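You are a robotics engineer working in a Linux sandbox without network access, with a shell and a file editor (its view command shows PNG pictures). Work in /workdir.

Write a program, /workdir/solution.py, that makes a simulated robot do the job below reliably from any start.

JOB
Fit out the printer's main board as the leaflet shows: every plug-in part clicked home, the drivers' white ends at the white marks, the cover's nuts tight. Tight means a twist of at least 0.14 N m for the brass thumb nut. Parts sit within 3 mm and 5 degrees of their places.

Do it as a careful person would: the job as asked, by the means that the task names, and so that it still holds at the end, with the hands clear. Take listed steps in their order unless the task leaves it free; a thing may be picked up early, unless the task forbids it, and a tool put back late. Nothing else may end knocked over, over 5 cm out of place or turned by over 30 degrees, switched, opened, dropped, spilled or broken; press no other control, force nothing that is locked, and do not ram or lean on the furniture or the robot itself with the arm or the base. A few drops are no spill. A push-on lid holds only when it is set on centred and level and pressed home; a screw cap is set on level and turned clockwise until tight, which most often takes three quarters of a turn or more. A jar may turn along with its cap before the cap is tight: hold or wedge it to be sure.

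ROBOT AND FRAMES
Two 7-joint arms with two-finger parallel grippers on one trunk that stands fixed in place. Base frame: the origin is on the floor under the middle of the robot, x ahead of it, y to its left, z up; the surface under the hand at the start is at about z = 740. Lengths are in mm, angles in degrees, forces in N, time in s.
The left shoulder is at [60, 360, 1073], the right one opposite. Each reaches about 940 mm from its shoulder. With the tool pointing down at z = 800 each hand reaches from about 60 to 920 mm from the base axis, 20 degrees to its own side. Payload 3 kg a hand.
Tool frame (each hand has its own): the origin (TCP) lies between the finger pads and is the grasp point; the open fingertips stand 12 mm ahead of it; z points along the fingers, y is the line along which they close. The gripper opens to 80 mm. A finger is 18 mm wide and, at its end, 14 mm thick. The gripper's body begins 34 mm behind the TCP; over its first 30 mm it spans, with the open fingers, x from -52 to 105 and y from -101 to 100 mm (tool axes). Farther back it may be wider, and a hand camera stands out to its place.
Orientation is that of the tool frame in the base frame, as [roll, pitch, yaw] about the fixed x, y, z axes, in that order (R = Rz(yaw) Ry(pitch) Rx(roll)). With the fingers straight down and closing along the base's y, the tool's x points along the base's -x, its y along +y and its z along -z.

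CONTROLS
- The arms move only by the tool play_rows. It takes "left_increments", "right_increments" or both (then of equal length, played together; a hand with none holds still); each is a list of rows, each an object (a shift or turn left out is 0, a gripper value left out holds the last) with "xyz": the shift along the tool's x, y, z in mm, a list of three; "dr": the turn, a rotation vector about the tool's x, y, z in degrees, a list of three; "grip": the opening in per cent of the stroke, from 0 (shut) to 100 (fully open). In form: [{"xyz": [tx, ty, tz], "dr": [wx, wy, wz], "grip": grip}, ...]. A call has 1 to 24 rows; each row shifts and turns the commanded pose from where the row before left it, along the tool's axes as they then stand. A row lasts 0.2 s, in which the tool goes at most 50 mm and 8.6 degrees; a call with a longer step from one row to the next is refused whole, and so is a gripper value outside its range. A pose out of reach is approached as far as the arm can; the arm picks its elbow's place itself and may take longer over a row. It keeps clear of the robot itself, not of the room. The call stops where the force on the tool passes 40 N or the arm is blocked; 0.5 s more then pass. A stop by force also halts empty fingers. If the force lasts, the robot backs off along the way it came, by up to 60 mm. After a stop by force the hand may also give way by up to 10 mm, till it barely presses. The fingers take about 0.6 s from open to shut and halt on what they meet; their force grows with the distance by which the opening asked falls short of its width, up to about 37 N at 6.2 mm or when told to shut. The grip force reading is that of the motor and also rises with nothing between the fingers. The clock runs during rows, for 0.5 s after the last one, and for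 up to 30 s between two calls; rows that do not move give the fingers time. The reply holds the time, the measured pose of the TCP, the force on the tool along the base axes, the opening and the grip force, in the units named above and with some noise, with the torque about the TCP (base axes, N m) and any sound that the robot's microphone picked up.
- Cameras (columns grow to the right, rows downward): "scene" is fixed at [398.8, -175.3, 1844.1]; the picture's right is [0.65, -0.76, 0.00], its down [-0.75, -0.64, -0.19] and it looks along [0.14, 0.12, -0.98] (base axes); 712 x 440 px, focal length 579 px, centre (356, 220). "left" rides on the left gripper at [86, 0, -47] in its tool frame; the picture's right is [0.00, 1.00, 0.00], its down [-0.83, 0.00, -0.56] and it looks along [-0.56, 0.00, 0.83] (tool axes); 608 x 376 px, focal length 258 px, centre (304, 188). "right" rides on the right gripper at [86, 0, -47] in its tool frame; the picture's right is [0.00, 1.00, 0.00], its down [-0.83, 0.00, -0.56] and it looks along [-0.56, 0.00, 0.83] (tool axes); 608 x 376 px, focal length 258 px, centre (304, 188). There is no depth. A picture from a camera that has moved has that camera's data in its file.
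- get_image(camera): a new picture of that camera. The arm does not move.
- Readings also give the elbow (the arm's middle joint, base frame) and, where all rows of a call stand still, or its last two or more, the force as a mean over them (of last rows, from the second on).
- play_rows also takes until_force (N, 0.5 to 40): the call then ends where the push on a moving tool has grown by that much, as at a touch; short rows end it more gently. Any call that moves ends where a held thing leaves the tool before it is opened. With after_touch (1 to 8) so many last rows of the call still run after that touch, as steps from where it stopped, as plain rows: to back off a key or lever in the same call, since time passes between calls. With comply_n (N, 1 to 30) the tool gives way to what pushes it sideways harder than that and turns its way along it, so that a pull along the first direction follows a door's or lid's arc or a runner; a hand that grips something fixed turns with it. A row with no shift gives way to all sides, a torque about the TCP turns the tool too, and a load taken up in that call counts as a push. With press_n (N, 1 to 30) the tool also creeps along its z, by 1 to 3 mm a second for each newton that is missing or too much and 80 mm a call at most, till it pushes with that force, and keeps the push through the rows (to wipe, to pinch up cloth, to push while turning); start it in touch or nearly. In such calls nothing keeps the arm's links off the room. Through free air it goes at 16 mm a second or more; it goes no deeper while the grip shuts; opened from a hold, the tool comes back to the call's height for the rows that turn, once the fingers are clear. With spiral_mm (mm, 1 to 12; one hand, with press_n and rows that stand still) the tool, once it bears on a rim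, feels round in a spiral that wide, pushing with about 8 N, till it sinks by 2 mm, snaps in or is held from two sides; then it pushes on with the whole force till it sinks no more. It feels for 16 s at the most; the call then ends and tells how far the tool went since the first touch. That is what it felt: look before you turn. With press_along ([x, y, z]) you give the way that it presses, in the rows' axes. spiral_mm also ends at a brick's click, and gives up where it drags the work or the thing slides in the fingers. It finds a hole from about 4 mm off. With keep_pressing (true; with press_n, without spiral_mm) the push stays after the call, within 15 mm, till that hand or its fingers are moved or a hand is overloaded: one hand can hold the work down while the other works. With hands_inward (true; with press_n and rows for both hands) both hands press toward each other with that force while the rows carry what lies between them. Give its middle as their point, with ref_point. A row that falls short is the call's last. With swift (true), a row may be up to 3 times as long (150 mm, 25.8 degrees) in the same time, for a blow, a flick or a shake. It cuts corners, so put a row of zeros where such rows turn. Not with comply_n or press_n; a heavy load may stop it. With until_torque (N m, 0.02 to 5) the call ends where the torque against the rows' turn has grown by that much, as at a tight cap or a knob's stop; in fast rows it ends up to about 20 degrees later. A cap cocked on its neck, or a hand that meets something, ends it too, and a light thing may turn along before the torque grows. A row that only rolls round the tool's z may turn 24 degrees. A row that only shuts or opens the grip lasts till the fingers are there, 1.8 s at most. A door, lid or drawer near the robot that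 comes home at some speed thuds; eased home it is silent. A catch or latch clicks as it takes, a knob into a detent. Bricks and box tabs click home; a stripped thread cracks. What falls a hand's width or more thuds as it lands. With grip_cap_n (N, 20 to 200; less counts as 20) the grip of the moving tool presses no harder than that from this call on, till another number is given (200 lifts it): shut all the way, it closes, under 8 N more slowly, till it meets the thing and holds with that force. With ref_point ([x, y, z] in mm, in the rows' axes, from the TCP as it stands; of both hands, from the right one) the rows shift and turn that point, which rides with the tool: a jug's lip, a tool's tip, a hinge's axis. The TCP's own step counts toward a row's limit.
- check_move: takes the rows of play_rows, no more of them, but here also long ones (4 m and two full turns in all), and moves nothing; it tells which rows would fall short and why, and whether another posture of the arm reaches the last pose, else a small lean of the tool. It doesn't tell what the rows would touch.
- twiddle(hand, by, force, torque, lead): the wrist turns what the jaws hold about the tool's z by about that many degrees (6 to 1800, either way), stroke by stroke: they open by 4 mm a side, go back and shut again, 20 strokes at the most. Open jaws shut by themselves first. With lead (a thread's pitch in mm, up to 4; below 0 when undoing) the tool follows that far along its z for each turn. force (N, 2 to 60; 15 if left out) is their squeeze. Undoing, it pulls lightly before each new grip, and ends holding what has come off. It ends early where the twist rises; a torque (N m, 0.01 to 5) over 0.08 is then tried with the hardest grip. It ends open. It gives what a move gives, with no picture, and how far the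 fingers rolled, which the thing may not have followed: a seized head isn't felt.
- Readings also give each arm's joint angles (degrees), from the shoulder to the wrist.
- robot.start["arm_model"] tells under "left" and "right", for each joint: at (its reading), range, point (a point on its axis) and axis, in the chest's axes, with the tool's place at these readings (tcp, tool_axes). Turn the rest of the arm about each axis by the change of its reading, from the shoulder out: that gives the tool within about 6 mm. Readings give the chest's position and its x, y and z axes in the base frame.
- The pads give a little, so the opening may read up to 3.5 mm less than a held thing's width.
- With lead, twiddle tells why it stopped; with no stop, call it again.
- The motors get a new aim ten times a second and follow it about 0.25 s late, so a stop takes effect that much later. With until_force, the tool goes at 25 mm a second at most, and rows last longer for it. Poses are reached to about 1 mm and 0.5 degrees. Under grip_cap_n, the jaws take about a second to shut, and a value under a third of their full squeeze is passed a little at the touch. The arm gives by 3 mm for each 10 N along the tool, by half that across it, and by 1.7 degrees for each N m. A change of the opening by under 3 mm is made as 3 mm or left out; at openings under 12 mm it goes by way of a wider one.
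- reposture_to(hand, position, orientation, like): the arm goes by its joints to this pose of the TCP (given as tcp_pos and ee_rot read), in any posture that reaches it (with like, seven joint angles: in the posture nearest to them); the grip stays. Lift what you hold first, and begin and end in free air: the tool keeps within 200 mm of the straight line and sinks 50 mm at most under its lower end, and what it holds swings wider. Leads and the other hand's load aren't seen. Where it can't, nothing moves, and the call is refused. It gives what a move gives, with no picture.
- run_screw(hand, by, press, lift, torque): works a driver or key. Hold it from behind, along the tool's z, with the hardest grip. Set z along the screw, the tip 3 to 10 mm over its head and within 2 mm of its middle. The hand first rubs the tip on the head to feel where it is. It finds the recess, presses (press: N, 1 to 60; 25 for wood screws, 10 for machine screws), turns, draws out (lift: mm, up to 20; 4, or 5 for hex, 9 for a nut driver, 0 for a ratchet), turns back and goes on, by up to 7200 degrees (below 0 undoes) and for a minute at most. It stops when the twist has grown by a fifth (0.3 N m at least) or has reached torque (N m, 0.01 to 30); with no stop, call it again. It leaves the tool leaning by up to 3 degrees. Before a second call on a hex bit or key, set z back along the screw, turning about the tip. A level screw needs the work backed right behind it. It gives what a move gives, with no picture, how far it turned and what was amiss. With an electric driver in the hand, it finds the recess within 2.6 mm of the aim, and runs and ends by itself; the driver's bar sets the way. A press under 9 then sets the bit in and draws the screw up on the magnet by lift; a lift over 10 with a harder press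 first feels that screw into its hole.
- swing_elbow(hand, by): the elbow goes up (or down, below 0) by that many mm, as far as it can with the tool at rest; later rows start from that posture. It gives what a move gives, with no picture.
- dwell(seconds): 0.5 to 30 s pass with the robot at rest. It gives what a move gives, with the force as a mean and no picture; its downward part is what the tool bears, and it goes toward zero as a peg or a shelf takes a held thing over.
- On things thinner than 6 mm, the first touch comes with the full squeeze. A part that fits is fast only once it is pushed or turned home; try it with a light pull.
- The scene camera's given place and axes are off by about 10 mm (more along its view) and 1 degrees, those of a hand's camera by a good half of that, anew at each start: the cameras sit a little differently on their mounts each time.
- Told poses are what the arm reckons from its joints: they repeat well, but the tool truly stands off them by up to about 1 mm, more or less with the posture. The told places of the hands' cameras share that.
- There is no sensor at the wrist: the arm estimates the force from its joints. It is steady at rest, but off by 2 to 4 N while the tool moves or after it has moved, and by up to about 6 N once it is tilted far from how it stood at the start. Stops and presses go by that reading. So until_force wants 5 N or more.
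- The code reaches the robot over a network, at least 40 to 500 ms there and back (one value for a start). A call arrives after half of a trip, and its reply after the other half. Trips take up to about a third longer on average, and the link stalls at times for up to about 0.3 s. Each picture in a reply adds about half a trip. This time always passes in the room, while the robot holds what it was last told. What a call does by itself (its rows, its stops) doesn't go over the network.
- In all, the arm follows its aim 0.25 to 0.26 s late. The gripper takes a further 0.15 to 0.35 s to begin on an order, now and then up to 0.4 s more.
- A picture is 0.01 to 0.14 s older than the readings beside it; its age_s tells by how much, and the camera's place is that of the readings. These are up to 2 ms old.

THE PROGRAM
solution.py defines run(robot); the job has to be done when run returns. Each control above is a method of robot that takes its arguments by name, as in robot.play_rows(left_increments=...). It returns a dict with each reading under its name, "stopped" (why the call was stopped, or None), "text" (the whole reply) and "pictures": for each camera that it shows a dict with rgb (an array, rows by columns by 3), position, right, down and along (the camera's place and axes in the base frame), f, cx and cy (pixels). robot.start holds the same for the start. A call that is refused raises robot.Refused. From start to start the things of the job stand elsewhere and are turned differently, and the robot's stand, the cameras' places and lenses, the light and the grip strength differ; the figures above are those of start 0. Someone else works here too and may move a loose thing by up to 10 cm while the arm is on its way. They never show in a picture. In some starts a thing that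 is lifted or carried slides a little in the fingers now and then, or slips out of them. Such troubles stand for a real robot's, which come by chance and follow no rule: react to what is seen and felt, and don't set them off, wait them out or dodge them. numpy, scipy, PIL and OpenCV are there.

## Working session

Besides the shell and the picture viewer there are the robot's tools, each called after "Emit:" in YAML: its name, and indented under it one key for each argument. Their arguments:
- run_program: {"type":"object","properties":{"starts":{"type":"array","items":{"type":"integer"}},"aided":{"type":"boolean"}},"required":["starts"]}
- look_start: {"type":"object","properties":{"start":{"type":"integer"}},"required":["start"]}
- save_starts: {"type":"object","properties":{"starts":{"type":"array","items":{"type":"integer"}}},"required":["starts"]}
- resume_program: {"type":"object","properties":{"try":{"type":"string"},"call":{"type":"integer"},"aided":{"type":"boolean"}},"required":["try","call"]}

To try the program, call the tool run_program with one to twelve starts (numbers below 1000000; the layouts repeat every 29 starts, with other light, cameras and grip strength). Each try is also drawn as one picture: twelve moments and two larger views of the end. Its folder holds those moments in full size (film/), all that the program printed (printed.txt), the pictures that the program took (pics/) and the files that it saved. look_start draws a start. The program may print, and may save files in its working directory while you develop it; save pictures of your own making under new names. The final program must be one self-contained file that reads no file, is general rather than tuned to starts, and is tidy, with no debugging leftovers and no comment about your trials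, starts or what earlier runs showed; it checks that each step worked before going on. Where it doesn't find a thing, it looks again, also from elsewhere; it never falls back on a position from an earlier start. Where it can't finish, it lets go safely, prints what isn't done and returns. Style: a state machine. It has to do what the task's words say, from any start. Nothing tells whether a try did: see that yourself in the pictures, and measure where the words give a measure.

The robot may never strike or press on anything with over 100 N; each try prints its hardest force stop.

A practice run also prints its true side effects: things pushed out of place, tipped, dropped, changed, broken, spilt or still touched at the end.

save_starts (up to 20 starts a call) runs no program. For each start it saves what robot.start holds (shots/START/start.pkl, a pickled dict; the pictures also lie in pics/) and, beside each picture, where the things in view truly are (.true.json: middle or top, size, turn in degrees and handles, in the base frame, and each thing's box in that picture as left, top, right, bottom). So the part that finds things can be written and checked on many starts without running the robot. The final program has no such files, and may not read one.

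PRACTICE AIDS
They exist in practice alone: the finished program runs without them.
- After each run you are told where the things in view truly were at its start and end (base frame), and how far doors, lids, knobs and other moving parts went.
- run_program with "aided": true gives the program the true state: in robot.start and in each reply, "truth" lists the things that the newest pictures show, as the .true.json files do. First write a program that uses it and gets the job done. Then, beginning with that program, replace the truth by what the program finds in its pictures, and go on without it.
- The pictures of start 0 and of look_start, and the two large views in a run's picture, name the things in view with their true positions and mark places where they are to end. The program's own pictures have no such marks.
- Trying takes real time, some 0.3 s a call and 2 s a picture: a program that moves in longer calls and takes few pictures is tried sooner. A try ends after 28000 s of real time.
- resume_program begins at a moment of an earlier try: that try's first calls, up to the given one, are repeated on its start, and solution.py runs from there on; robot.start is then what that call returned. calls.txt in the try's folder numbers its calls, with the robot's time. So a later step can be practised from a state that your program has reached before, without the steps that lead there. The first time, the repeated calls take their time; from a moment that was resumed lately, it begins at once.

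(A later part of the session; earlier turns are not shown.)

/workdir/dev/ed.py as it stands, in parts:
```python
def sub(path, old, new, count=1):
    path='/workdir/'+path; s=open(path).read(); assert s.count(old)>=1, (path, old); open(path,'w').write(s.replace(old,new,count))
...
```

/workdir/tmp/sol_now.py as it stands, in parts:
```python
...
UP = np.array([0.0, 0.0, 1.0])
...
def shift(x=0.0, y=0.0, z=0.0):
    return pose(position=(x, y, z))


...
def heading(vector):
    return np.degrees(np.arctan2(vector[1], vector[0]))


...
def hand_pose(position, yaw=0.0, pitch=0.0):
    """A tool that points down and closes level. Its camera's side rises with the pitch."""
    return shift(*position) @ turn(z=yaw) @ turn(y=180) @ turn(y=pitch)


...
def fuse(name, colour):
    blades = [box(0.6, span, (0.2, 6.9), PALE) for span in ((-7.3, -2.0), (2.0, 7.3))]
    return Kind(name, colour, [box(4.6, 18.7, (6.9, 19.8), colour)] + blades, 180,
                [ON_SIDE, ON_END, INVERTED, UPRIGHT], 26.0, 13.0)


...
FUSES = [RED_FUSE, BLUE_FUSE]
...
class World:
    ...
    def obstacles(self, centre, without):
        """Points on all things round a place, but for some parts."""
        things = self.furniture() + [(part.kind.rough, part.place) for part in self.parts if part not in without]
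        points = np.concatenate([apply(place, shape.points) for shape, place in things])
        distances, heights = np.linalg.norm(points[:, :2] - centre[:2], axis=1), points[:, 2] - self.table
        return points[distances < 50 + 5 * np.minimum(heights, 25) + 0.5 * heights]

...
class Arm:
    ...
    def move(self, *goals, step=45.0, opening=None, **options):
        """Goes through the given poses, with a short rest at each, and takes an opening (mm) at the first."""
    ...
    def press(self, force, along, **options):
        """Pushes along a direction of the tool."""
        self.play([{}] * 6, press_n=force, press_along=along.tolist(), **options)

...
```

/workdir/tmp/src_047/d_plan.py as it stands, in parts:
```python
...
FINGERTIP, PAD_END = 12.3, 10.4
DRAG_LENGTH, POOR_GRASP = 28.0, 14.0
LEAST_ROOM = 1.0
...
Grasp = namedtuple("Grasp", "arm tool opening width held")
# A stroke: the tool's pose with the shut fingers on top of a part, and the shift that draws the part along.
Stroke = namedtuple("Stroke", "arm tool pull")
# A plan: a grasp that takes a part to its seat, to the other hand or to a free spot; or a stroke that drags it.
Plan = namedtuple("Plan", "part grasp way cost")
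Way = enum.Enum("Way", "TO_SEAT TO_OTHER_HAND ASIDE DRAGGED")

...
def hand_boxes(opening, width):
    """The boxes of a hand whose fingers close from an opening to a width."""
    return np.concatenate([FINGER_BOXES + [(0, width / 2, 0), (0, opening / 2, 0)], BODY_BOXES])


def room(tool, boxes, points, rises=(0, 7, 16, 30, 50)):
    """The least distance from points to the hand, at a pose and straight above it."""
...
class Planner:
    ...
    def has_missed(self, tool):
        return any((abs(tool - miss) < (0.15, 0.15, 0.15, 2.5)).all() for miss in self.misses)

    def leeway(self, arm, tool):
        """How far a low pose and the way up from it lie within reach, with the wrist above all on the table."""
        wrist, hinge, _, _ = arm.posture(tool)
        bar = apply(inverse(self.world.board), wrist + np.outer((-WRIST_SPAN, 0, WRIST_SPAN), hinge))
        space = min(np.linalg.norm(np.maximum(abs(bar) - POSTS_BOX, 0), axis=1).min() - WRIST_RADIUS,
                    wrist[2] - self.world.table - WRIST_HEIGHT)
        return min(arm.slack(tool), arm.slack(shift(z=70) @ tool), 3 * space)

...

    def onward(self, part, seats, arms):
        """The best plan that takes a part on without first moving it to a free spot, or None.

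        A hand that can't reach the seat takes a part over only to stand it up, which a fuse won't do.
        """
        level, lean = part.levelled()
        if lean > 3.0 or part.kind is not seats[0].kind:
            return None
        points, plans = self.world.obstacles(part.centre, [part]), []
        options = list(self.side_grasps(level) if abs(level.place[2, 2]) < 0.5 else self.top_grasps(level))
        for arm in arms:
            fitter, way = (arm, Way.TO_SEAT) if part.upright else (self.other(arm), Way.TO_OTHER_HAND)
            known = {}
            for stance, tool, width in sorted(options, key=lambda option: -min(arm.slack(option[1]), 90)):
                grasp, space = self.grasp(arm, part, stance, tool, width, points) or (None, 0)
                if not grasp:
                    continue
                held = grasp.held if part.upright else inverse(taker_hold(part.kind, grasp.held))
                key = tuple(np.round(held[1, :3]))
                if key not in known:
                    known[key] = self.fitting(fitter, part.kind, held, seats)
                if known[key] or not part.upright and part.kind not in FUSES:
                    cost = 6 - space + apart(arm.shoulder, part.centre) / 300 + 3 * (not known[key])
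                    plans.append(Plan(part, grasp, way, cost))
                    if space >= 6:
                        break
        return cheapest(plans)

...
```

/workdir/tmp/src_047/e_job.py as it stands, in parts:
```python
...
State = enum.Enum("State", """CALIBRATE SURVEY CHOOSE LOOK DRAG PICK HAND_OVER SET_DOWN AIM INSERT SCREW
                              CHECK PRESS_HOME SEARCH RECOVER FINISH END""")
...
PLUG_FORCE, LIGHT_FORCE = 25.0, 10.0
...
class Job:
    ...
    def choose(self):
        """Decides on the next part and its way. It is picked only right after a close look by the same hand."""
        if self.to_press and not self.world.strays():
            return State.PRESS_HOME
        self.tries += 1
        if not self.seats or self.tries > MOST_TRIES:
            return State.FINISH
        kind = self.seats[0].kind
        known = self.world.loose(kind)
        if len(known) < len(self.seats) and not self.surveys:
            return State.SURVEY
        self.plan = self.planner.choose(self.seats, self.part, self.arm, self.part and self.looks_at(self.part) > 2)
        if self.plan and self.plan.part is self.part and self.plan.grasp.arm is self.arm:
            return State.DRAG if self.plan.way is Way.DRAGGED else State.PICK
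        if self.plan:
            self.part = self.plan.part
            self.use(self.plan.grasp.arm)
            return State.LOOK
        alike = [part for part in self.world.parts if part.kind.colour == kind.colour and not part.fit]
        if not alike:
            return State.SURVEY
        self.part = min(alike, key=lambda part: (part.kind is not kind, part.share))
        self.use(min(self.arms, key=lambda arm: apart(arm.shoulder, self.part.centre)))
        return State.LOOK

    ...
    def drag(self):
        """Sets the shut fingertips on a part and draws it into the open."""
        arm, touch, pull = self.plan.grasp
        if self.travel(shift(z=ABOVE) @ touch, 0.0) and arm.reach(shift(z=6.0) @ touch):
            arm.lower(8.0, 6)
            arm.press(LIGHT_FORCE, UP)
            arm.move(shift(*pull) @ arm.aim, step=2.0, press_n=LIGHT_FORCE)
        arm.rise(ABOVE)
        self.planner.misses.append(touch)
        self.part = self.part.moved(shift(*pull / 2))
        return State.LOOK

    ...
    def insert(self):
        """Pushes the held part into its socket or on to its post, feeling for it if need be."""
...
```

```bash
cd /workdir && cat src/c_arm.py src/b4_world.py && cat dev/devrun.py && cat dev/drops.py && cat dev/mkresume.py && cat tmp/q25.py
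```

```text
# ---------------------------------------------------------------------------------------------
# The arms
# ---------------------------------------------------------------------------------------------

STROKE = 80.0
UPPER_ARM, FOREARM, WRIST_OFFSET, HAND_LENGTH = 326.6, 392.8, 88.0, 210.4
FOREARM_CRANK = np.radians(12.1)
ROLL_MIDDLE, ROLL_RANGE = -45.0, 164.0
THREAD_PITCH = 0.8
# From the shoulder, ahead, outward and up: where the upper arm stands upright, and where the hand rests.
UPRIGHT_AT, REST_AT = (460.0, 110.0, -120.0), (560.0, 140.0, -120.0)
REST_JOINTS = [-15.0, 15.0, 0.0, 120.0, 0.0, 45.0, -15.0]


def grip_row(opening):
    return {"grip": float(np.clip(100.0 * opening / STROKE, 0, 100))}


class Arm:
    """One arm with its gripper and camera. It keeps track of the pose that it was last told."""

    def __init__(self, robot, side, reply):
        self.robot, self.side = robot, side
        self.reply = reply      # the newest readings, which both arms share
        self.outward = 1.0 if side == "left" else -1.0
        self.aim = self.tool
        self.shoulder = np.array(robot.start["arm_model"][side]["point"][0]) + robot.start["chest position"]
        picture = robot.start["pictures"][side]
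        axes = Rotation.from_matrix(np.array([picture["right"], picture["down"], picture["along"]]).T)
        self.mount = self.told_mount = inverse(self.tool) @ pose(axes.as_matrix(), picture["position"])
        self.board = None       # the board's pose as this arm reckons it
        self.snapped = False    # whether something was heard to click home

    @property
    def tool(self):
        rotation = Rotation.from_euler("xyz", self.reply[self.side + "_ee_rot"], degrees=True)
        return pose(rotation.as_matrix(), self.reply[self.side + "_tcp_pos"])

    @property
    def gap(self):
        return self.reply[self.side + "_finger_gap"]

    @property
    def joints(self):
        return np.array(self.reply[self.side + "_joint angles"])

    @property
    def wound_up(self):
        """Whether the shoulder has turned far from its plain posture."""
        return abs(self.joints[2]) > 65.0

    @property
    def cramped(self):
        """Whether a joint is at or near its stop."""
        return abs(self.joints[[0, 2, 4]]).max() > 145.0 or self.said("out of reach")

    def said(self, words):
        return words in self.reply["text"]

    def from_shoulder(self, offset):
        return hand_pose(self.shoulder + np.multiply(offset, (1.0, self.outward, 1.0)))

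    def posture(self, tool):
        """The wrist's place, its hinge, its bend and its roll, with the elbow up."""
        along = tool[:3, 2]
        hinge = unit(np.cross(UP, tool[:3, 3] - self.shoulder))
        for _ in range(3):
            offset = unit(np.cross(along, hinge))
            span = tool[:3, 3] - HAND_LENGTH * along - WRIST_OFFSET * offset - self.shoulder
            stretch = np.linalg.norm(span)
            cosine = np.clip((FOREARM ** 2 + stretch ** 2 - UPPER_ARM ** 2) / (2 * FOREARM * stretch), -1, 1)
            droop = np.arccos(cosine) - np.arcsin(span[2] / stretch) + FOREARM_CRANK
            forearm = unit(span * [1, 1, 0]) * np.cos(droop) - UP * np.sin(droop)
            hinge = np.cross(forearm, along) + 0.1 * hinge
            hinge = unit(hinge) * np.sign(hinge @ np.cross(UP, span))
        bend = np.degrees(np.arctan2(np.cross(forearm, along) @ hinge, forearm @ along))
        roll = np.degrees(np.arctan2(offset @ tool[:3, 1], -offset @ tool[:3, 0]))
        return self.shoulder + span, hinge, bend, wrap(-ROLL_MIDDLE * self.outward - roll)

    def slack(self, tool):
        """How far a pose lies within the arm's reach; below zero it is not to be used."""
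        wrist, _, bend, roll = self.posture(tool)
        stretch = np.linalg.norm(wrist - self.shoulder)
        return min(708.0 - stretch, stretch - 235.0, 3 * (bend + 12.0), 3 * (ROLL_RANGE - 14.0 - abs(roll)))

    def free_yaw(self, tool):
        """The tool's yaw, counted such that no way between two values passes the wrist's stop."""
        middle = heading(tool[:3, 3] - self.shoulder) + ROLL_MIDDLE * self.outward
        return middle + wrap(yaw_of(tool) - middle)

    def stations(self, start, goal, step):
        """The poses on the way to a goal, one for each row."""
        ends = [np.r_[tool[:3, 3], self.free_yaw(tool), pitch_of(tool), rotation_vector(inverse(squared(tool)) @ tool)]
                for tool in (start, goal)]
        way, swing, lean = (np.linalg.norm(values) for values in np.split(ends[1] - ends[0], (3, 5)))
        count = int(np.ceil(max(1, way / step, (swing + lean) / 7.0)))
        return [hand_pose(values[:3], *values[3:5]) @ turn(*values[5:]) for values in np.linspace(*ends, count + 1)[1:]]

    def play(self, rows, **options):
        """Plays rows and tells whether they all ran."""
        self.reply.update(self.robot.play_rows(**{self.side + "_increments": rows}, **options))
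        for row in rows:
            self.aim = self.aim @ nudge([*row.get("xyz", (0, 0, 0)), *row.get("dr", (0, 0, 0))])
        self.snapped |= self.said("snap") or self.said("click")
        done = not (self.reply["stopped"] or self.said("out of reach") or self.said("leant on"))
        if not done or "press_n" in options or np.linalg.norm(self.aim[:3, 3] - self.tool[:3, 3]) > 2.5:
            self.aim = self.tool
        return done

    def move(self, *goals, step=45.0, opening=None, **options):
        """Goes through the given poses, with a short rest at each, and takes an opening (mm) at the first."""
        rows, start = [], self.aim
        for goal in goals:
            stations = self.stations(start, goal, step)
            changes = [inverse(one) @ other for one, other in zip([start] + stations, stations)]
            if not rows or not np.allclose(start, goal, atol=1e-3):
                rows += [{"xyz": change[:3, 3].tolist(), "dr": rotation_vector(change).tolist()} for change in changes]
                rows.append({} if opening is None else grip_row(opening))
            start, opening = goal, None
        return all(self.play(rows[k:k + 24], **options) for k in range(0, len(rows), 24))

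    def rise(self, height, step=25.0):
        return self.move(shift(z=height) @ self.aim, step=step)

    def lower(self, depth, force):
        """Goes straight down, the last bit slowly, till a touch at the most."""
        down = -self.aim[2, :3]
        steps = [max(depth - 3.0, 0.0) / 2] * 2 + [min(depth, 3.0) / 4] * 4
        return self.play([{"xyz": (step * down).tolist()} for step in steps] + [{}], until_force=force)

    def reach(self, goal, **options):
        """Goes to a pose, and makes up for what the arm then misses it by."""
        done = self.move(goal, step=20.0, **options)
        for _ in range(2):
            miss = goal[:3, 3] - self.tool[:3, 3]
            if done and np.linalg.norm(miss) > 0.6:
                done = self.move(shift(*0.8 * miss) @ self.aim)
        return done

    def press(self, force, along, **options):
        """Pushes along a direction of the tool."""
        self.play([{}] * 6, press_n=force, press_along=along.tolist(), **options)

    def feel(self, force, along):
        """Pushes while feeling round in a spiral, and tells whether the held part is caught from the sides."""
        start = self.tool
        self.press(force, along, spiral_mm=4)
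        if self.reply["stopped"]:
            return self.said("held from two sides")
        stayed = apart(start[:3, 3], self.tool[:3, 3]) < 0.5
        self.play([{}] * 5, comply_n=3)
        return stayed

    def twiddle(self, angle, squeeze, torque):
        """Turns a nut between the fingers and tells whether the twist rose to a torque."""
        self.reply.update(self.robot.twiddle(hand=self.side, by=angle, force=squeeze, torque=torque, lead=THREAD_PITCH))
        self.aim = self.tool
        return self.said("rose to the torque")

    def unwind(self):
        """Rolls the wrist away from its stop."""
        roll = self.joints[6] - ROLL_MIDDLE
        count = int(max(0.0, abs(roll) - 100.0) / 20.0)
        if count:
            self.play([{"dr": [0.0, 0.0, float(20.0 * self.outward * np.sign(roll))]}] * count)

    def straighten(self):
        """From where the upper arm can stand upright: raises the elbow and goes to rest in the plain posture."""
        rest = self.from_shoulder(REST_AT)
        try:
            self.reply.update(self.robot.swing_elbow(hand=self.side, by=300))
            self.reply.update(self.robot.reposture_to(hand=self.side, position=rest[:3, 3].tolist(),
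                                                      orientation=[180.0, 0.0, 180.0], like=REST_JOINTS))
        except self.robot.Refused:
            self.move(rest)
        self.aim = self.tool

    def grip(self, opening, gently=False):
        """Opens or shuts the fingers and tells whether they got there. If a stop halts them, they are told again."""
        return any(self.play([grip_row(opening)], grip_cap_n=20 if gently else 200) for _ in range(2))

    def look(self):
        return View(self, self.robot.get_image(camera=self.side)["pictures"][self.side])

    def viewpoint(self, target, yaw, pitch, distance):
        """The tool pose that has a point in the middle of the picture, at a given distance."""
        sight = hand_pose((0, 0, 0), yaw, pitch) @ self.mount
        return hand_pose(np.asarray(target) - sight[:3, 3] - distance * sight[:3, 2], yaw, pitch)


# ---------------------------------------------------------------------------------------------
# What is known of the table
# ---------------------------------------------------------------------------------------------

class World:
    """The board with what is fitted to it, the tray, the leaflet and the loose parts."""

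    def __init__(self, board, views):
        self.board = board
        self.leaflet, self.tray = find_leaflet(views, board), find_tray(views, board)
        if self.leaflet is None:
            self.leaflet = board @ shift(170, 0, -BOARD_HEIGHT) @ LEAFLET_LEAN
        self.assembly, self.parts = BOARD, []
        self.steps = STEPS      # the empty seats, step by step

    @property
    def table(self):
        return self.board[2, 3] - BOARD_HEIGHT

    def add_fitted(self, seat, place):
        self.assembly = Shape(self.assembly.prisms + moved(seat.kind.shape.prisms, place), 3.0)
        self.steps = [[other for other in step if other is not seat] for step in self.steps]

    def plugged_in_near(self, point):
        """The filled sockets next to a point."""
        return [seat for step, empty in zip(STEPS, self.steps) for seat in step
                if seat.kind in PLUG_INS and not any(seat is other for other in empty)
                and np.linalg.norm(apply(self.board @ seat.place, seat.kind.middle) - point) < 42]

    def kinds_of(self, colour):
        """The kinds of small part of a colour that are still to be fitted."""
        kinds = [step[0].kind for step in self.steps if step and step[0].kind is not COVER]
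        return [kind for kind in kinds if kind.colour == colour or colour == VIOLET and kind is DRIVER]

    def loose(self, kind):
        return [part for part in self.parts if part.kind is kind]

    def strays(self):
        return [part for part in self.parts if self.over_board(part.centre)]

    def over_board(self, points):
        return (abs(apply(inverse(self.board), points)[..., :2]) < (70, 95)).all(-1)

    def seat_under(self, part, seats):
        """The seat that a part has sunk into, and the part's pose on the board once it is home; or None."""
        for seat in seats:
            offset = inverse(self.board @ seat.place) @ part.place
            angle, period = heading(offset[:3, 0]), part.kind.period
            spin = period * round(angle / period) if period else angle
            if (seat.kind is part.kind and np.hypot(*offset[:2, 3]) < 3.0 and offset[2, 3] < seat.entry + 1.0
                    and offset[2, 2] > 0.99 and abs(angle - spin) < 8.0):
                return seat, seat.place @ turn(z=spin)
        return None

    def furniture(self):
        """The shapes and poses of all that is not a loose part."""
        things = [(self.assembly, self.board), (LEAFLET, self.leaflet), (TRAY, self.tray)]
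        return [(shape, place) for shape, place in things if place is not None]

    def obstacles(self, centre, without):
        """Points on all things round a place, but for some parts."""
        things = self.furniture() + [(part.kind.rough, part.place) for part in self.parts if part not in without]
        points = np.concatenate([apply(place, shape.points) for shape, place in things])
        distances, heights = np.linalg.norm(points[:, :2] - centre[:2], axis=1), points[:, 2] - self.table
        return points[distances < 50 + 5 * np.minimum(heights, 25) + 0.5 * heights]

    def floor_at(self, points, inset=0.0):
        """The height at which a part would rest at some points."""
        floor = self.table + 0.0 * points[..., 2]
        for shape, place in self.furniture():
            for prism in shape.prisms if shape is not LEAFLET else ():
                if np.ptp(prism.outline, axis=0).min() > 90:
                    over = (abs(apply(inverse(place), points)[..., :2]) < prism.outline.max(0) - inset).all(-1)
                    floor = np.maximum(floor, over * (place[2, 3] + prism.high))
        return floor

    def clearance(self, part):
        """How far a part is above what it could rest on."""
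        points = apply(part.place, part.kind.rough.points)
        return (points[:, 2] - self.floor_at(points, 2.5)).min()

    def ceiling_at(self, points):
        """The height up to which a part may lie at some points."""
        near_board = (abs(apply(inverse(self.board), points)[..., :2]) < (80, 105)).all(-1)
        top = self.board[2, 3] + max(prism.high for prism in self.assembly.prisms if prism.colour != ANY)
        return np.where(near_board, top + 20, self.table + 30)

    def before_leaflet(self, point):
        """How far a point of the table lies in front of the leaflet's foot."""
        return (self.leaflet[:2, 3] - point[..., :2]) @ unit(self.leaflet[:2, 0])

    def in_work_area(self, points):
        along, across = apply(inverse(self.leaflet), points)[..., 1], points[..., 1] - self.board[1, 3]
        beside = (abs(along) > 215) & (along > -370)
        return (beside | (self.before_leaflet(points) > 2)) & (across > -480) & (across < 590)

    def unexplained(self, views, parts):
        """Copies of views without the evidence that the board and some loose parts account for."""
        views = [view.copy() for view in views]
        for view in views:
            view.tell_greens_apart(self.board)
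            view.explain(self.assembly.prisms[len(PLATES):], self.board)
            for part in parts:
                view.cover_up(part)
        return views

    def take_in(self, views, middle):
        """Replaces what is known of the small parts round a point by what close views show there."""
        def in_sight(part):
            near = (abs(part.centre - middle)[:2] < 122).all()
            return near and all(view.clear[view.cells(part.centre)] for view in views)

        def still_there(part):
            return in_sight(part) and share_of(part.kind.shape, part.place, views) > 0.8 * max(part.share, 0.7)

        sure = [part for part in self.parts if part.kind is COVER or part.fit and still_there(part)]
        found = find_small_parts(self.unexplained(views, sure), middle[:2] - 130, (260, 260), self, True)
        found = list(filter(in_sight, found))
        self.parts = found + [part for part in self.parts if part in sure or not (
            in_sight(part) or any(apart(part.centre, other.centre) < 10 for other in found))]

    def find_again(self, expected, views):
        """The part that close views show where one was expected, exactly placed; or None."""
        if expected.kind is COVER:
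            cover = find_cover(self.unexplained(views, []), expected.centre[:2] - 130, (260, 260), self)
            self.parts = [part for part in self.parts if part.kind is not COVER] + [cover] * bool(cover)
            return cover if cover and apart(cover.centre, expected.centre) < 30 else None
        alike = [part for part in self.parts
                 if part.kind.colour == expected.kind.colour and apart(part.centre, expected.centre) < 30]
        rough = min(alike, key=lambda part: apart(part.centre, expected.centre), default=expected)
        self.parts = [part for part in self.parts if part is not rough]
        views = self.unexplained(views, [part for part in self.parts if part.fit or part.share > 0.7])
        exact = examine(rough, views, self)
        found = [exact] if exact and exact.credible else []
        sunk = None if expected.fit else self.find_sunk(expected, views)
        if sunk and not any(part.share > 0.6 and apart(part.centre, sunk.centre) < 15 for part in found):
            found = [sunk] + [part for part in found if apart(part.centre, sunk.centre) >= 15]
        self.parts += found
        return next(iter(found), None)

    def find_sunk(self, expected, views):
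        """A part that stands or leans in an empty socket near where it was expected, though of its colour; or None."""
        for seat in itertools.chain(*self.steps):
            place = self.board @ seat.place
            if seat.kind is expected.kind and apart(place[:3, 3], expected.centre) < 14:
                leaning = [place @ shift(z=seat.entry) @ turn(*lean) @ shift(z=2.0 - seat.entry)
                           for lean in ((10, 0), (-10, 0), (0, 10), (0, -10)) if seat.kind in PLUG_INS]
                options = [find_fitted(seat.kind, option, views) for option in [place] + leaning]
                part = max(options, key=lambda option: option.share + option.fit - 0.1 * (option is not options[0]))
                return part if part.share > -0.15 and part.share + part.fit > 0.47 else None
        return None

    def survey(self, views):
        """Finds all loose parts anew."""
        corner = np.array([280.0, self.board[1, 3] - 490])
        size = (720, 1100)
        cover = find_cover(self.unexplained(views, []), corner, size, self) if any(self.steps[:-1]) else None
        self.parts = [cover] if cover else []
        self.parts += find_small_parts(self.unexplained(views, self.parts), corner, size, self, False)


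# ======== development only: trace of the states ========
np.set_printoptions(suppress=True, linewidth=200, precision=1)
def _pp(place):
    return '%s y%.0f t%.0f' % (place[:3, 3].round(1), heading(place[:3, 0]) if abs(place[2, 2]) > .7 else heading(place[:3, 2]), np.degrees(np.arccos(np.clip(place[2, 2], -1, 1))))
def _held(p):
    return '%s p%.1f' % (p.place[:3, 3].round(1), np.degrees(np.arctan2(p.place[0, 2], -p.place[2, 2])))
def _trace(robot):
    out = open('trace.txt', 'w')
    def say(*a): print(*a, file=out, flush=True)
    def wrap_state(name):
        f = getattr(Job, name)
        def g(self):
            robot.tag = name; n0 = robot.n; c0 = _time.process_time(); before = self.load
            robot.note(state=name, n=n0, arm=self.arm.side, mounts=[a.mount for a in self.arms], boards=[a.board for a in self.arms],
                       board=self.world and self.world.board, load=self.load and (self.load.kind.name, self.load.place),
                       part=self.part and (self.part.kind.name, self.part.place), place=self.place,
                       parts=self.world and [(p.kind.name, p.place) for p in self.world.parts],
                       prisms=self.world and [tuple(p) for p in self.world.assembly.prisms] if name in ('aim', 'check', 'look', 'survey', 'choose') else None,
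                       furniture=self.world and (self.world.leaflet, self.world.tray), steps=self.world and [[s.place for s in st] for st in self.world.steps])
            r = f(self); x = ''
            if name in ('calibrate', 'survey') and self.world: x = '%d parts %s' % (len(self.world.parts), [_pp(a.board) for a in self.arms])
            if name == 'choose' and self.plan and self.seats and self.plan.way is Way.DRAGGED: x = '%s %s DRAG %s' % (self.plan.part.kind.name, self.plan.part.centre.round(), self.plan.grasp.pull.round())
            elif name == 'choose' and self.plan and self.seats: x = '%s %s %s o%.0f p%.0f' % (self.plan.part.kind.name, self.plan.part.centre.round(), self.plan.way.name, self.plan.grasp.opening - self.plan.grasp.width, pitch_of(self.plan.grasp.tool)) + ' c%.0f' % self.plan.cost
            if name in ('look', 'check') and self.part: x = '%s %s s%.2f f%.2f' % (self.part.kind.name, _pp(self.part.place), self.part.share, self.part.fit)
            if name in ('pick', 'hand_over', 'aim') and self.load: x = 'gap %.1f held %s s%.2f f%.2f' % (self.arm.gap, _held(self.load), self.load.share, self.load.fit)
            if name == 'aim' and self.load: x += ' seat %s board %s' % (self.place[:2, 3], (self.world.board - self.arm.board)[:3, 3].round(2))
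            if name == 'screw': x = 'tight %s' % self.tight
            if name == 'insert' and self.load: x = 'off %s' % ((inverse(self.world.board) @ self.arm.tool @ self.load.place - self.place)[:3, 3].round(1))
            say('%4d t%4.0f c%4.1f %s%4.0f %s>%s %s' % (n0, self.arm.reply['t'], _time.process_time() - c0, self.arm.side[0], self.arm.joints[2], name, r.name, x))
            return r
        setattr(Job, name, g)
    for s in State:
        if s.name != 'END': wrap_state(s.name.lower())
    def wrap_fn(name, show):
        f = globals()[name]
        def g(*a, **k):
            r = f(*a, **k); say('        ', name, show(r, *a)); return r
        globals()[name] = g
    wrap_fn('find_offered', lambda r, p, *a: 'd %s rot %s s%.2f f%.2f' % ((r.centre - p.centre).round(1), rotation_vector(r.place @ inverse(p.place)).round(1), r.share, r.fit))
    wrap_fn('find_fitted', lambda r, k, p, *a: 'd %s s%.2f f%.2f' % ((r.place - p)[:3, 3].round(1), r.share, r.fit))
    wrap_fn('calibrate_on_board', lambda r, a, v, *b: '%d views fit %.2f' % (len(v), r[1]))
    def odd(name, k, r):
        text = [l for l in r['text'].split('\n') if not l.startswith(('left_', 'right_', 'chest', 't:')) and 'joints allow' not in l and 'so far' not in l and 'truth' not in l]
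        if text and name not in ('get_image', 'swing_elbow'):
            side = k.get('hand') or ('left' if 'left_increments' in k else 'right')
            say('        ', robot.n, name, {a: b for a, b in k.items() if a in ('by', 'torque', 'press_n', 'spiral_mm')}, r[side + '_tcp_pos'], ' | '.join(text)[:260])
    robot.hook = odd
def run(robot):
    t0 = _time.time()
    robot = _Spy(robot); _trace(robot)
    job = Job(robot); job.run()
    print('real %.0f cpu %.0f calls %d' % (_time.time() - t0, _time.process_time(), robot.n))


# ======== development only: lets go of parts on the way, to practise the recovery ========
_DROP = {'driver': .25, 'relay': .5, 'blue fuse': .5, 'red fuse': .5, 'terminal block': .4, 'sleeve': .3, 'cover': .6, 'nut': .3}
_SEED, _MOST, _TOTAL = 0, 2, 99
_run0 = run
def run(robot):
    rng = np.random.default_rng(_SEED + int(abs(robot.start['left_tcp_pos'][0]) * 1000 + abs(robot.start['right_tcp_pos'][1]) * 77))
    S = {'armed': False, 'count': {}, 'job': None}
    aim0, play0 = Job.aim, Arm.play
    def aim(self):
        k = self.load.kind.name; key = (k, len(self.seats)); S['job'] = self; S['key'] = key
        S['armed'] = rng.random() < _DROP.get(k, 0) and S['count'].get(key, 0) < _MOST and sum(S['count'].values()) < _TOTAL
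        r = aim0(self); S['armed'] = False
        return r
    def play(self, rows, **options):
        if not (S['armed'] and len(rows) >= 4 and not options): return play0(self, rows, **options)
        S['armed'] = False; S['count'][S['key']] = S['count'].get(S['key'], 0) + 1; S['job'].tries = 0; S['job'].looks = []
        n = len(rows); k = int(rng.integers(max(0, n - 7), n)) if rng.random() < .7 else int(rng.integers(0, n))
        rows = [dict(r) for r in rows[:k + 2]]; rows[k].update(grip_row(self.gap + 8))
        play0(self, rows); play0(self, [{}]); play0(self, [grip_row(0)])
        if self.gap < 2.5: self.reply = dict(self.reply, text=self.reply['text'] + '\nthe held thing left the tool', stopped='lost')
        self.aim = self.tool
        return False
    Job.aim, Arm.play = aim, play
    _run0(robot)
"""mkresume.py RUN_startN CALL [until=kind] [drops="{...}"] [seed=N]: builds a solution.py that goes on from a CHOOSE of that try"""
import sys,pickle,base64,subprocess; sys.path.insert(0,'/workdir/dev')
opt=dict(a.split('=',1) for a in sys.argv[3:]); log=[]
with open(f'/workdir/runs/{sys.argv[1]}/log.pkl','rb') as f:
    while True:
        try: log.append(pickle.load(f))
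        except Exception: break
first=log[0]['reply']; first={k:v for k,v in first.items() if k!='truth'}; first['pictures']={k:{a:b for a,b in p.items() if a!='rgb'} for k,p in first['pictures'].items()}
last=first
for e in log[1:]:
    if e.get('state')=='choose' and e['n']==int(sys.argv[2]): r=dict(e,reply={k:v for k,v in last.items() if k!='truth'},prisms=None); break
    if e['call'] not in('note','get_image'): last=e['reply']
subprocess.run(['/workdir/dev/build.sh','dev','dev/resume.py'])
with open('/workdir/solution.py','a') as f:
    f.write('\n_STATE = %r\n_UNTIL = %r\n_PRESS = %r\n'%(base64.b64encode(pickle.dumps((first,r))),opt.get('until'),opt.get('press')))
    if 'drops' in opt: f.write(open('/workdir/dev/drops.py').read()+'\n_DROP = %s\n_SEED = %s\n_MOST = 99\n_TOTAL = %s\n'%(opt['drops'],opt.get('seed',0),opt.get('total',99)))
"""which stances in the open have an onward plan, for each seat as the last of its step"""
import sys,pickle,numpy as np,types,time
sys.path.insert(0,'/workdir/tmp'); import sol_now as S
run=sys.argv[1]; f=open(f'/workdir/runs/{run}/log.pkl','rb'); st=pickle.load(f)['reply']
while True:
    e=pickle.load(f)
    if e['call']=='note' and e['state']=='choose': note=e; break
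robot=types.SimpleNamespace(start=st); rd=dict(st); arms=[S.Arm(robot,s,rd) for s in('left','right')]
for a,m,b in zip(arms,note['mounts'],note['boards']): a.mount,a.board,a.aim=m,b,a.tool
print('board',note['board'][:3,3].round())
rests={'up':S.UPRIGHT,'inv':S.INVERTED,'side':S.ON_SIDE,'side2':S.turn(y=-90),'end':S.ON_END,'end2':S.ON_OTHER_END}
for k,step in enumerate(S.STEPS):
    if step[0].kind is S.COVER: continue
    for seat in step:
        w=S.World.__new__(S.World); w.board=note['board']; w.leaflet,w.tray=note['furniture']; w.assembly=S.BOARD; w.steps=S.STEPS
        for o in [o for s in S.STEPS[:k+1] for o in s if o is not seat]: w.add_fitted(o,o.place)
        pl=S.Planner(w,arms); out=[]
        for name,rest in rests.items():
            if name=='side2' or name=='end2' and seat.kind is not S.DRIVER or name=='end' and not seat.kind.period: continue
            res=''
            for yaw in (0,90,200):
                part=S.Part(seat.kind,S.resting(seat.kind,S.turn(z=yaw)@rest,(470,-20,w.table))); w.parts=[part]
                plan=pl.onward(part,[seat],arms)
                if not plan: res+='-'; continue
                if plan.way is S.Way.TO_SEAT: res+='S'; continue
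                held=S.inverse(S.taker_hold(seat.kind,plan.grasp.held)); w.parts=[]
                res+='H' if S.ready_to_fit(seat.kind,held) and pl.fitting(pl.other(plan.grasp.arm),seat.kind,held,[seat]) else 'h'
            out.append(name+':'+res)
        print(seat.kind.name,seat.place[:2,3],' '.join(out))
```

```bash
cd /workdir && cat src/a_base.py src/b2_models.py && sed -n 1,140p src/b3_scene.py
```

```text
"""Fits out a printer's main board: plug-in parts, sleeves, cover and thumb nuts, in the leaflet's order.

The hands' cameras are calibrated on the fingers and on the board. Each part is found by laying a model of it over
the pictures, picked, passed to the other hand if it has to be stood up, and pushed or screwed home by feel.
The state machine is the class Job at the end.
"""
import copy
import enum
import itertools
from collections import namedtuple
from functools import cached_property

import cv2
import numpy as np
from scipy.spatial import KDTree
from scipy.spatial.transform import Rotation

# ---------------------------------------------------------------------------------------------
# Poses: 4 x 4 matrices, mm and degrees
# ---------------------------------------------------------------------------------------------

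UP = np.array([0.0, 0.0, 1.0])


def pose(rotation=np.eye(3), position=(0, 0, 0)):
    matrix = np.eye(4)
    matrix[:3, :3], matrix[:3, 3] = rotation, position
    return matrix


def shift(x=0.0, y=0.0, z=0.0):
    return pose(position=(x, y, z))


def turn(x=0.0, y=0.0, z=0.0):
    return pose(cv2.Rodrigues(np.radians([x, y, z]).astype(float))[0])


def nudge(change):
    """The pose for three shifts followed by a rotation vector."""
    return shift(*change[:3]) @ turn(*change[3:6])


def inverse(matrix):
    return pose(matrix[:3, :3].T, -matrix[:3, :3].T @ matrix[:3, 3])


def apply(matrix, points):
    return np.asarray(points, float) @ matrix[:3, :3].T + matrix[:3, 3]


def rotation_vector(matrix):
    return Rotation.from_matrix(matrix[:3, :3]).as_rotvec(degrees=True)


def unit(vectors):
    return vectors / np.maximum(np.linalg.norm(vectors, axis=-1, keepdims=True), 1e-9)


def wrap(angle):
    return (angle + 180.0) % 360.0 - 180.0


def heading(vector):
    return np.degrees(np.arctan2(vector[1], vector[0]))


def apart(one, other):
    """The distance of two points as seen from above."""
    return float(np.hypot(one[0] - other[0], one[1] - other[1]))


def hand_pose(position, yaw=0.0, pitch=0.0):
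    """A tool that points down and closes level. Its camera's side rises with the pitch."""
    return shift(*position) @ turn(z=yaw) @ turn(y=180) @ turn(y=pitch)


def yaw_of(tool):
    return wrap(heading(tool[:3, 1]) - 90.0)


def pitch_of(tool):
    return np.degrees(np.arctan2(tool[2, 0], -tool[2, 2]))


def squared(tool):
    """The nearest tool pose that closes level."""
    return hand_pose(tool[:3, 3], yaw_of(tool), pitch_of(tool))


def at_height(matrix, z):
    return shift(z=z - matrix[2, 3]) @ matrix


# ---------------------------------------------------------------------------------------------
# The parts, the board and what else stands on the table
# ---------------------------------------------------------------------------------------------

UPRIGHT, INVERTED, ON_SIDE, ON_END, ON_OTHER_END = turn(), turn(x=180), turn(y=90), turn(x=90), turn(x=-90)


class Kind:
    """A kind of part. Its frame has the origin under its foot, z up as fitted and y as the fingers close.

    period: the turn about z after which it looks the same, zero if it is round
    rests: the ways it can lie on the table
    hold: the height of the TCP over its foot when it is held for fitting
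    split: the height at which two hands meet when one passes it to the other
    """

    def __init__(self, name, colour, prisms, period, rests, hold, split):
        self.name, self.colour, self.period, self.rests = name, colour, period, rests
        self.hold, self.split = hold, split
        body = next(prism for prism in prisms if prism.colour == colour)
        self.middle = np.r_[0.0, 0.0, (body.low + body.high) / 2]
        self.shape, self.rough = Shape(prisms, max(1.0, np.ptp(prisms[-1].outline) / 50)), Shape(prisms, 3.0)
        self.solid = Shape([prism for prism in prisms if prism.colour < ANY]).corners
        self.size = np.ptp(self.solid, axis=0)


def fuse(name, colour):
    blades = [box(0.6, span, (0.2, 6.9), PALE) for span in ((-7.3, -2.0), (2.0, 7.3))]
    return Kind(name, colour, [box(4.6, 18.7, (6.9, 19.8), colour)] + blades, 180,
                [ON_SIDE, ON_END, INVERTED, UPRIGHT], 26.0, 13.0)


DRIVER = Kind("driver", BLUE, [box(13.4, (-5.5, 9.0), (8.8, 21.3), BLUE), box(13.8, (-9.8, -5.5), (8.8, 19.6), PALE),
                               box(15.0, 19.7, (7.8, 8.8), VIOLET), box(12.4, 17.4, (0.0, 7.8), DULL),
                               box(12.8, 16.0, (0.3, 7.8), GOLD)],
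              360, [UPRIGHT, ON_SIDE, ON_END, ON_OTHER_END, INVERTED], 23.0, 13.5)
RELAY = Kind("relay", YELLOW, [box(16.7, 20.7, (7.8, 25.2), YELLOW), box(14.4, 18.4, (0.0, 7.8), DULL)],
             180, [UPRIGHT, ON_SIDE, ON_END, INVERTED], 26.0, 15.5)
TERMINAL = Kind("terminal block", GREEN, [box(15.2, 12.1, (9.8, 22.3), GREEN), box(13.5, 8.6, (0.0, 9.8), GREEN)]
                + [moved([cylinder(4.6, (22.3, 22.5), ANY, 8)], shift(x))[0] for x in (-3.8, 3.8)],
                180, [UPRIGHT, ON_SIDE, ON_END, INVERTED], 24.0, 15.0)
RED_FUSE, BLUE_FUSE = fuse("red fuse", RED), fuse("blue fuse", BLUE)
SLEEVE = Kind("sleeve", ORANGE, [cylinder(12.0, (0.0, 39.8), ORANGE)], 0, [UPRIGHT, ON_SIDE], 38.0, 24.0)
COVER = Kind("cover", DARK, [box(39.6, 39.6, (3.7, 23.4), DARK), box(169.8, 119.8, (0.0, 3.7), CLEAR)],
             180, [UPRIGHT], 21.0, None)
NUT = Kind("nut", YELLOW, [cylinder(19.1, (5.1, 14.9), YELLOW), cylinder(11.0, (0.0, 5.1), YELLOW),
                           cylinder(17.0, (14.9, 16.2), YELLOW)],
           0, [UPRIGHT, INVERTED, ON_SIDE], 16.0, 10.0)
FAN = Shape(COVER.shape.prisms[:1])
FUSES = [RED_FUSE, BLUE_FUSE]
PLUG_INS = [DRIVER, RELAY, TERMINAL] + FUSES

# A seat: the pose of a fitted part on the board, and how far above it the part first meets the board.
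Seat = namedtuple("Seat", "kind place entry")
BOARD_HEIGHT, POST_HEIGHT = 16.2, 50.5
POSTS = [(50.0, 75.0), (-50.0, -75.0), (50.0, -75.0), (-50.0, 75.0)]


def seat(kind, x, y, z, entry):
    return Seat(kind, shift(x, y, z) @ turn(z=-90), entry)


# The leaflet's steps in their order.
STEPS = [[seat(DRIVER, 20, y, 0, 7.2) for y in (56, 28, 0, -28, -56)],
         [seat(RELAY, -28, -50, 0, 7.5)],
         [seat(BLUE_FUSE, -28, -22, -0.5, 9.8)],
         [seat(RED_FUSE, -28, -3, -0.5, 9.8)],
         [seat(TERMINAL, -28, y, 0, 9.0) for y in (24, 52)],
         [seat(SLEEVE, x, y, 0, POST_HEIGHT) for x, y in POSTS],
         [seat(COVER, 0, 0, 40, POST_HEIGHT - 40)],
         [seat(NUT, x, y, 43.7, POST_HEIGHT - 43.7) for x, y in POSTS]]


PLATES = [box(120.0, 170.0, (-1.0, 0.0), GREEN), box(136.3, 186.2, (-15.7, -8.0), GREEN),
          box(23.7, 233.3, (-15.7, -12.3), GREEN)]


def bare_board():
    prisms = list(PLATES)
    for y in (-105, 105):
        prisms += moved([cylinder(9.2, (-12.3, -9.8), ANY, 8)], shift(y=y))
    label = {colour: box((-23.3, -14.9), 14.5, (0.0, 0.1), colour) for colour in (RED, BLUE)}
    sockets = {DRIVER: [box(22.4, 17.3, (0.0, 6.9), DARK), box((-19.35, -13.9), 16.4, (0.0, 0.1), PALE)],
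               RELAY: [box(24.0, 20.0, (0.0, 7.3), PALE)],
               TERMINAL: [box(13.9, 18.9, (0.0, 8.8), GREEN)],
               RED_FUSE: [box(24.0, 10.7, (0.0, 9.4), RED), label[RED]],
               BLUE_FUSE: [box(24.0, 10.7, (0.0, 9.4), BLUE), label[BLUE]],
               SLEEVE: [cylinder(4.9, (0.0, POST_HEIGHT), ANY, 8)]}
    for kind, place, _ in itertools.chain(*STEPS):
        prisms += moved(sockets.get(kind, []), shift(*place[:2, 3]))
    return Shape(prisms, 3.0)


BOARD = bare_board()
TRAY = Shape([box(97.4, 169.0, (0.0, 5.8), PALE)]
             + [box((-37.0, -14.0), (y - 4.5, y + 4.5), (5.8, 14.0), ANY) for y in (-30, 30)]
             + [box((26.0, 30.0), (y - 2.0, y + 2.0), (5.8, 21.0), ANY) for y in (-66, -22, 22, 66)], 3.0)
# The leaflet's front: its frame has the origin in the middle of its foot and leans back with it.
LEAFLET = Shape([box((0.0, 2.0), 420.0, (0.0, 350.0), PALE)], 7.0)
LEAFLET_LEAN = turn(y=19)


class PadLines:
    """The crisp edges of the two finger pads, in the tool frame."""
    SEGMENTS = np.array([[(8.64, 2.0, 10.35), (8.64, 8.0, 10.4)], [(8.64, 9.32, 8.0), (8.64, 9.39, -4.0)],
                         [(7.0, 7.97, -5.2), (-8.0, 7.97, -5.2)], [(-9.36, 1.5, -4.5), (-9.36, 7.5, -4.6)]])

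    def __init__(self, gap):
        segments = np.concatenate([(self.SEGMENTS + (0, gap / 2, 0)) * (1, sign, 1) for sign in (-1, 1)])
        self.edges = Shape.table([(spread(start, end, 0.2), unit(end - start)) for start, end in segments])

    def edges_from(self, _):
        return self.edges


# ---------------------------------------------------------------------------------------------
# Finding things in pictures
# ---------------------------------------------------------------------------------------------

TABLE_ABOUT = 740.0
SEARCH_HEIGHTS, FAN_HEIGHTS = (4, 11, 18, 27, 36, 45, 55, 65, 75, 88), (20, 40, 60, 80)


def from_above(views, corner, size, z, cell, blur):
    """The mean evidence for each colour on a level plane, and the plane's points. Rows run along x."""
    x, y = np.meshgrid(*(corner[k] + np.arange(0, size[k], cell) for k in (0, 1)), indexing="ij")
    points = np.stack([x, y, np.full_like(x, z)], -1)
    total, seen = np.zeros(x.shape + (len(GAIN),), np.float32), np.zeros(x.shape, np.float32)
    for view in views:
        cells = view.cells(points)
        total += view.evidence[cells]
        seen += view.clear[cells]
    mean = total / (np.maximum(seen, 2)[..., None] * (GAIN - CLAIM))
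    return cv2.blur(mean, tuple(int(side / cell) // 2 * 2 + 1 for side in blur[::-1])), points


def highest(values, points):
    return points[np.unravel_index(np.argmax(values), values.shape)]


def seeing(views, point, count):
    """The views that have a point nearest to their middle."""
    return sorted(views, key=lambda view: np.linalg.norm(view.pixels(point) - view.centre))[:count]


def find_board(views):
    """The rough pose of the board, or None."""
    maps = [from_above(views, (300, -500), (700, 1000), TABLE_ABOUT + 8, 4.0, (side, side)) for side in (120, 230)]
    middle = highest((maps[0][0] - maps[1][0])[..., GREEN], maps[0][1]) + UP * (BOARD_HEIGHT - 8)
    views = seeing(views, middle, 2)
    place = shift(*middle)
    for yaws, reach, step in ((range(0, 180, 15), 32, 8), (range(0, 360, 180), 8, 4), (range(-9, 10, 3), 6, 3)):
        _, share, place = best_place(BOARD, [turned(place, yaw) for yaw in yaws], views, level_offsets(reach, step))
    return place if share > 0.4 else None


def pad_sightings(arm, views):
    return [(view, PadLines(view.gap), lambda values: inverse(arm.mount @ nudge(values)), np.ones_like(view.clear))
            for view in views]


def calibrate_on_pads(arm, views):
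    """Corrects the place of an arm's camera by where it sees the open fingers."""
    mean = cv2.GaussianBlur(np.mean([view.rgb.mean(2) for view in views], 0), (0, 0), 1.5)
    contrast = np.sqrt(np.hypot(*np.gradient(mean)))
    told, fits = arm.told_mount, []
    points = apply(inverse(told), PadLines(views[0].gap).edges[0][::5])
    for depths in np.arange(-30, 30, 1.5).reshape(8, -1):
        offsets = np.array([level_offsets(18, 0.9) + UP * depth for depth in depths])
        scores = [View.sample(contrast, views[0].pixels(points - layer[:, None], np.eye(4))).sum(1)
                  for layer in offsets]
        arm.mount = told @ shift(*highest(np.array(scores), offsets))
        values, fit = fit_edges(pad_sightings(arm, views), [2, 2, 2, 0.01, 0.01, 0.3], (5.0, 3.0, 2.0))
        fits.append((fit, arm.mount @ nudge(values)))
    arm.mount = max(fits, key=lambda result: result[0])[1]


def calibrate_on_board(arm, views, board):
    """Corrects the aim of an arm's camera; returns the board's pose as this arm reckons it, and the fit."""
    for steps in ((4, 4, 2, 2), (1, 1, 0.5)):
        board = climb(BOARD, board, views, np.eye(3), steps)
        board = best_place(BOARD, [turned(board, yaw) for yaw in range(-4, 5)], views, level_offsets(1, 1))[2]

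    def board_before(view):
        return lambda values: inverse(view.camera @ nudge(values)) @ board @ shift(*values[6:9]) @ turn(z=values[9])

    sightings = [(view, BOARD, board_before(view), view.clear) for view in views] + pad_sightings(arm, views)
    values, share = fit_edges(sightings, [2, 2, 2, 1, 1, 1, 5, 5, 5, 2], (7.0, 5.0, 4.0, 3.0, 2.0, 2.0))
    arm.mount = arm.mount @ nudge(values)
    return board @ shift(*values[6:9]) @ turn(z=values[9]), share


def fit_place(shape, place, views, spreads, reaches, masks=None):
    """Shifts a shape along, and turns it about, the base's axes till its edges fit. Gives its pose and the fit."""
    middle = apply(place, shape.corners).mean(0)

    def moved_by(values):
        return shift(*middle) @ nudge(values) @ shift(*-middle) @ place

    def before(view):
        to_camera = inverse(view.camera)
        return lambda values: to_camera @ moved_by(values)

    masks = masks or [view.clear for view in views]
    values, share = fit_edges([(view, shape, before(view), mask) for view, mask in zip(views, masks)], spreads, reaches)
    return moved_by(values), share


def find_leaflet(views, board):
    """The pose of the leaflet, or None. Behind the board, the table ends at the white margin of its foot."""
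    votes, points = from_above(views, board[:2, 3] + (80, -350), (260, 700), board[2, 3] - BOARD_HEIGHT, 2.0, (2, 2))
    pale, middle = votes[..., PALE], np.array(votes.shape[1::-1]) / 2
    lines = []
    for yaw in np.arange(-15.0, 15.1, 0.5):
        to_level = cv2.getRotationMatrix2D(tuple(middle), -yaw, 1.0)
        level = cv2.warpAffine(pale, to_level, pale.shape[::-1], borderMode=cv2.BORDER_REPLICATE)
        bands = cv2.blur(level, (211, 5))
        steps = bands[5:] - bands[:-5]
        row, column = np.unravel_index(steps.argmax(), steps.shape)
        foot = cv2.invertAffineTransform(to_level) @ (column, row + 2.5, 1)
        lines.append((steps[row, column], yaw, points[0, 0] + 2.0 * np.r_[foot[::-1], 0]))
    step, yaw, foot = max(lines, key=lambda line: line[0])
    return shift(*foot) @ turn(z=yaw) @ LEAFLET_LEAN if step > 0.5 else None


def find_tray(views, board):
    """The pose of the tray, which lies to the left of the board, or None."""
    level = board[2, 3] - BOARD_HEIGHT
    votes, points = from_above(views, board[:2, 3] + (-200, 100), (400, 400), level + 6, 4.0, (100, 170))
    place = at_height(shift(*highest(votes[..., PALE], points)), level)
    views = seeing(views, place[:3, 3], 4)
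    for yaws, reach, step in ((range(-40, 41, 10), 24, 8), (range(-6, 7, 2), 6, 3)):
        _, share, place = best_place(TRAY, [turned(place, yaw) for yaw in yaws], views, level_offsets(reach, step))
    return fit_place(TRAY, place, views, [4, 4, 0.1, 0.01, 0.01, 3], (5.0, 3.0, 2.0))[0] if share > 0.3 else None


class Part:
    """A loose part where it was last seen."""

    def __init__(self, kind, place, score=0.0, share=1.0, fit=0.0):
        self.kind, self.place, self.score, self.share, self.fit = kind, place, score, share, fit

    @property
    def centre(self):
        return apply(self.place, self.kind.middle)

    @property
    def bottom(self):
        return apply(self.place, self.kind.shape.corners)[:, 2].min()

    @property
    def top(self):
        return apply(self.place, self.kind.shape.corners)[:, 2].max()
```

```bash
cd /workdir && cat > tmp/e1.py <<'EOF'
import sys; sys.path.insert(0,'/workdir/dev')
from ed import *
p='/workdir/src/d_plan.py'
sub(p,'DRAG_LENGTH, POOR_GRASP = 28.0, 14.0','DRAG_LENGTH, TIP_LENGTH, POOR_GRASP = 28.0, 15.0, 14.0')
sub(p,'''# A stroke: the tool's pose with the shut fingers on top of a part, and the shift that draws the part along.''',
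'''# A stroke: the tool's pose with the shut fingers on top of a part or beside it, and the shift that moves the part.''')
sub(p,'''to the other hand or to a free spot; or a stroke that drags it.''','''to the other hand or to a free spot; or a stroke.''')
sub(p,'"TO_SEAT TO_OTHER_HAND ASIDE DRAGGED"','"TO_SEAT TO_OTHER_HAND ASIDE DRAGGED TIPPED"')
sub(p,'''    def onward(self, part, seats, arms):
''','''    def tipping(self, fuse, points, arms):
        """The plan that tips a fuse on to its side if there is room, or None. On its end, it can't be passed on."""
        for arm, sign, yaw in itertools.product(arms, (1, -1), (0, 180)):
            pull = TIP_LENGTH * sign * fuse.place[:3, 0]
            tool = hand_pose((*(fuse.centre - pull)[:2], fuse.top + FINGERTIP - 3.0), heading(pull) + yaw)
            way = [shift(*share * pull) @ tool for share in (0, 1, 2)]
            if (not self.has_missed(tool) and min(self.leeway(arm, stop) for stop in way[:2]) > 0
                    and min(room(stop, hand_boxes(0, 0), points) for stop in way) > 14.0):
                return Plan(fuse, Stroke(arm, tool, pull), Way.TIPPED, POOR_GRASP)
        return None

    def onward(self, part, seats, arms):
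''')
sub(p,'''        points, plans = self.world.obstacles(part.centre, [part]), []
''','''        points, plans = self.world.obstacles(part.centre, [part]), []
        if part.kind in FUSES and abs(level.place[2, 1]) > 0.5:
            return self.tipping(level, points, arms)
''')
p='/workdir/src/e_job.py'
sub(p,'return State.DRAG if self.plan.way is Way.DRAGGED else State.PICK','return State.PICK if isinstance(self.plan.grasp, Grasp) else State.DRAG')
sub(p,'''        """Sets the shut fingertips on a part and draws it into the open."""''','''        """Sets the shut fingertips on a part and draws it into the open, or beside it and tips it over."""''')
sub(p,'''            arm.press(LIGHT_FORCE, UP)
            arm.move(shift(*pull) @ arm.aim, step=2.0, press_n=LIGHT_FORCE)
''','''            if self.plan.way is Way.TIPPED:
                arm.move(shift(*pull) @ arm.aim, step=2.0, until_force=LIGHT_FORCE)
            else:
                arm.press(LIGHT_FORCE, UP)
                arm.move(shift(*pull) @ arm.aim, step=2.0, press_n=LIGHT_FORCE)
''')
sub('/workdir/dev/devrun.py','self.plan.way is Way.DRAGGED','isinstance(self.plan.grasp, Stroke)')
EOF
python tmp/e1.py && sed -n 140,200p src/b3_scene.py && python dev/tr.py 047_start207 630 700 | cut -c1-200 | head -40; cat dev/resume.py
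```

```text
# ======== development only: takes up the state that an earlier try had at a CHOOSE ========
def run(robot):
    import base64
    first, r = _pickle.loads(base64.b64decode(_STATE))
    now = robot.start
    class R:
        start = dict(now, arm_model=first['arm_model'], pictures={k: dict(p, rgb=np.zeros((2, 2, 3))) for k, p in first['pictures'].items()}, **{k: v for k, v in first.items() if k.startswith(('left_', 'right_', 'chest'))})
        def __getattr__(s, k): return getattr(robot, k)
    spy = _Spy(R()); _trace(spy)
    job = Job(spy)
    kinds = {st[0].kind.name: st[0].kind for st in STEPS}
    for a, m, b in zip(job.arms, r['mounts'], r['boards']):
        a.reply.update(r['reply']); a.mount, a.board = m, b; a.aim = a.tool
    job.arm = job.arms[r['arm'] == 'right']
    w = job.world = World.__new__(World); w.board = r['board']; w.leaflet, w.tray = r['furniture']
    w.parts = [Part(kinds[k], p) for k, p in r['parts']]; w.assembly, w.steps = BOARD, STEPS
    for st, left in zip(STEPS, r['steps']):
        for s in st:
            if not any(np.allclose(s.place, p) for p in left): w.add_fitted(s, s.place)
    job.planner = Planner(w, job.arms); job.surveys = 1
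    if _PRESS: job.to_press = [s for st, left in zip(STEPS, w.steps) for s in st if s.kind in PLUG_INS and not any(s is o for o in left)]
    Job.calibrate = lambda self: State.CHOOSE
    if _UNTIL:
        choose = Job.choose
        Job.choose = lambda self: choose(self) if any(st and st[0].kind.name == _UNTIL for st in self.world.steps) else State.END
    job.run()Traceback (most recent call last):
  File "/workdir/tmp/e1.py", line 4, in <module>
    sub(p,'DRAG_LENGTH, POOR_GRASP = 28.0, 14.0','DRAG_LENGTH, TIP_LENGTH, POOR_GRASP = 28.0, 15.0, 14.0')
    ~~~^^^^^^^^^^^^^^^^^^^^^^^^^^^^^^^^^^^^^^^^^^^^^^^^^^^^^^^^^^^^^^^^^^^^^^^^^^^^^^^^^^^^^^^^^^^^^^^^^^^
  File "/workdir/dev/ed.py", line 2, in sub
    path='/workdir/'+path; s=open(path).read(); assert s.count(old)>=1, (path, old); open(path,'w').write(s.replace(old,new,count))
                             ~~~~^^^^^^
FileNotFoundError: [Errno 2] No such file or directory: '/workdir//workdir/src/d_plan.py'
```

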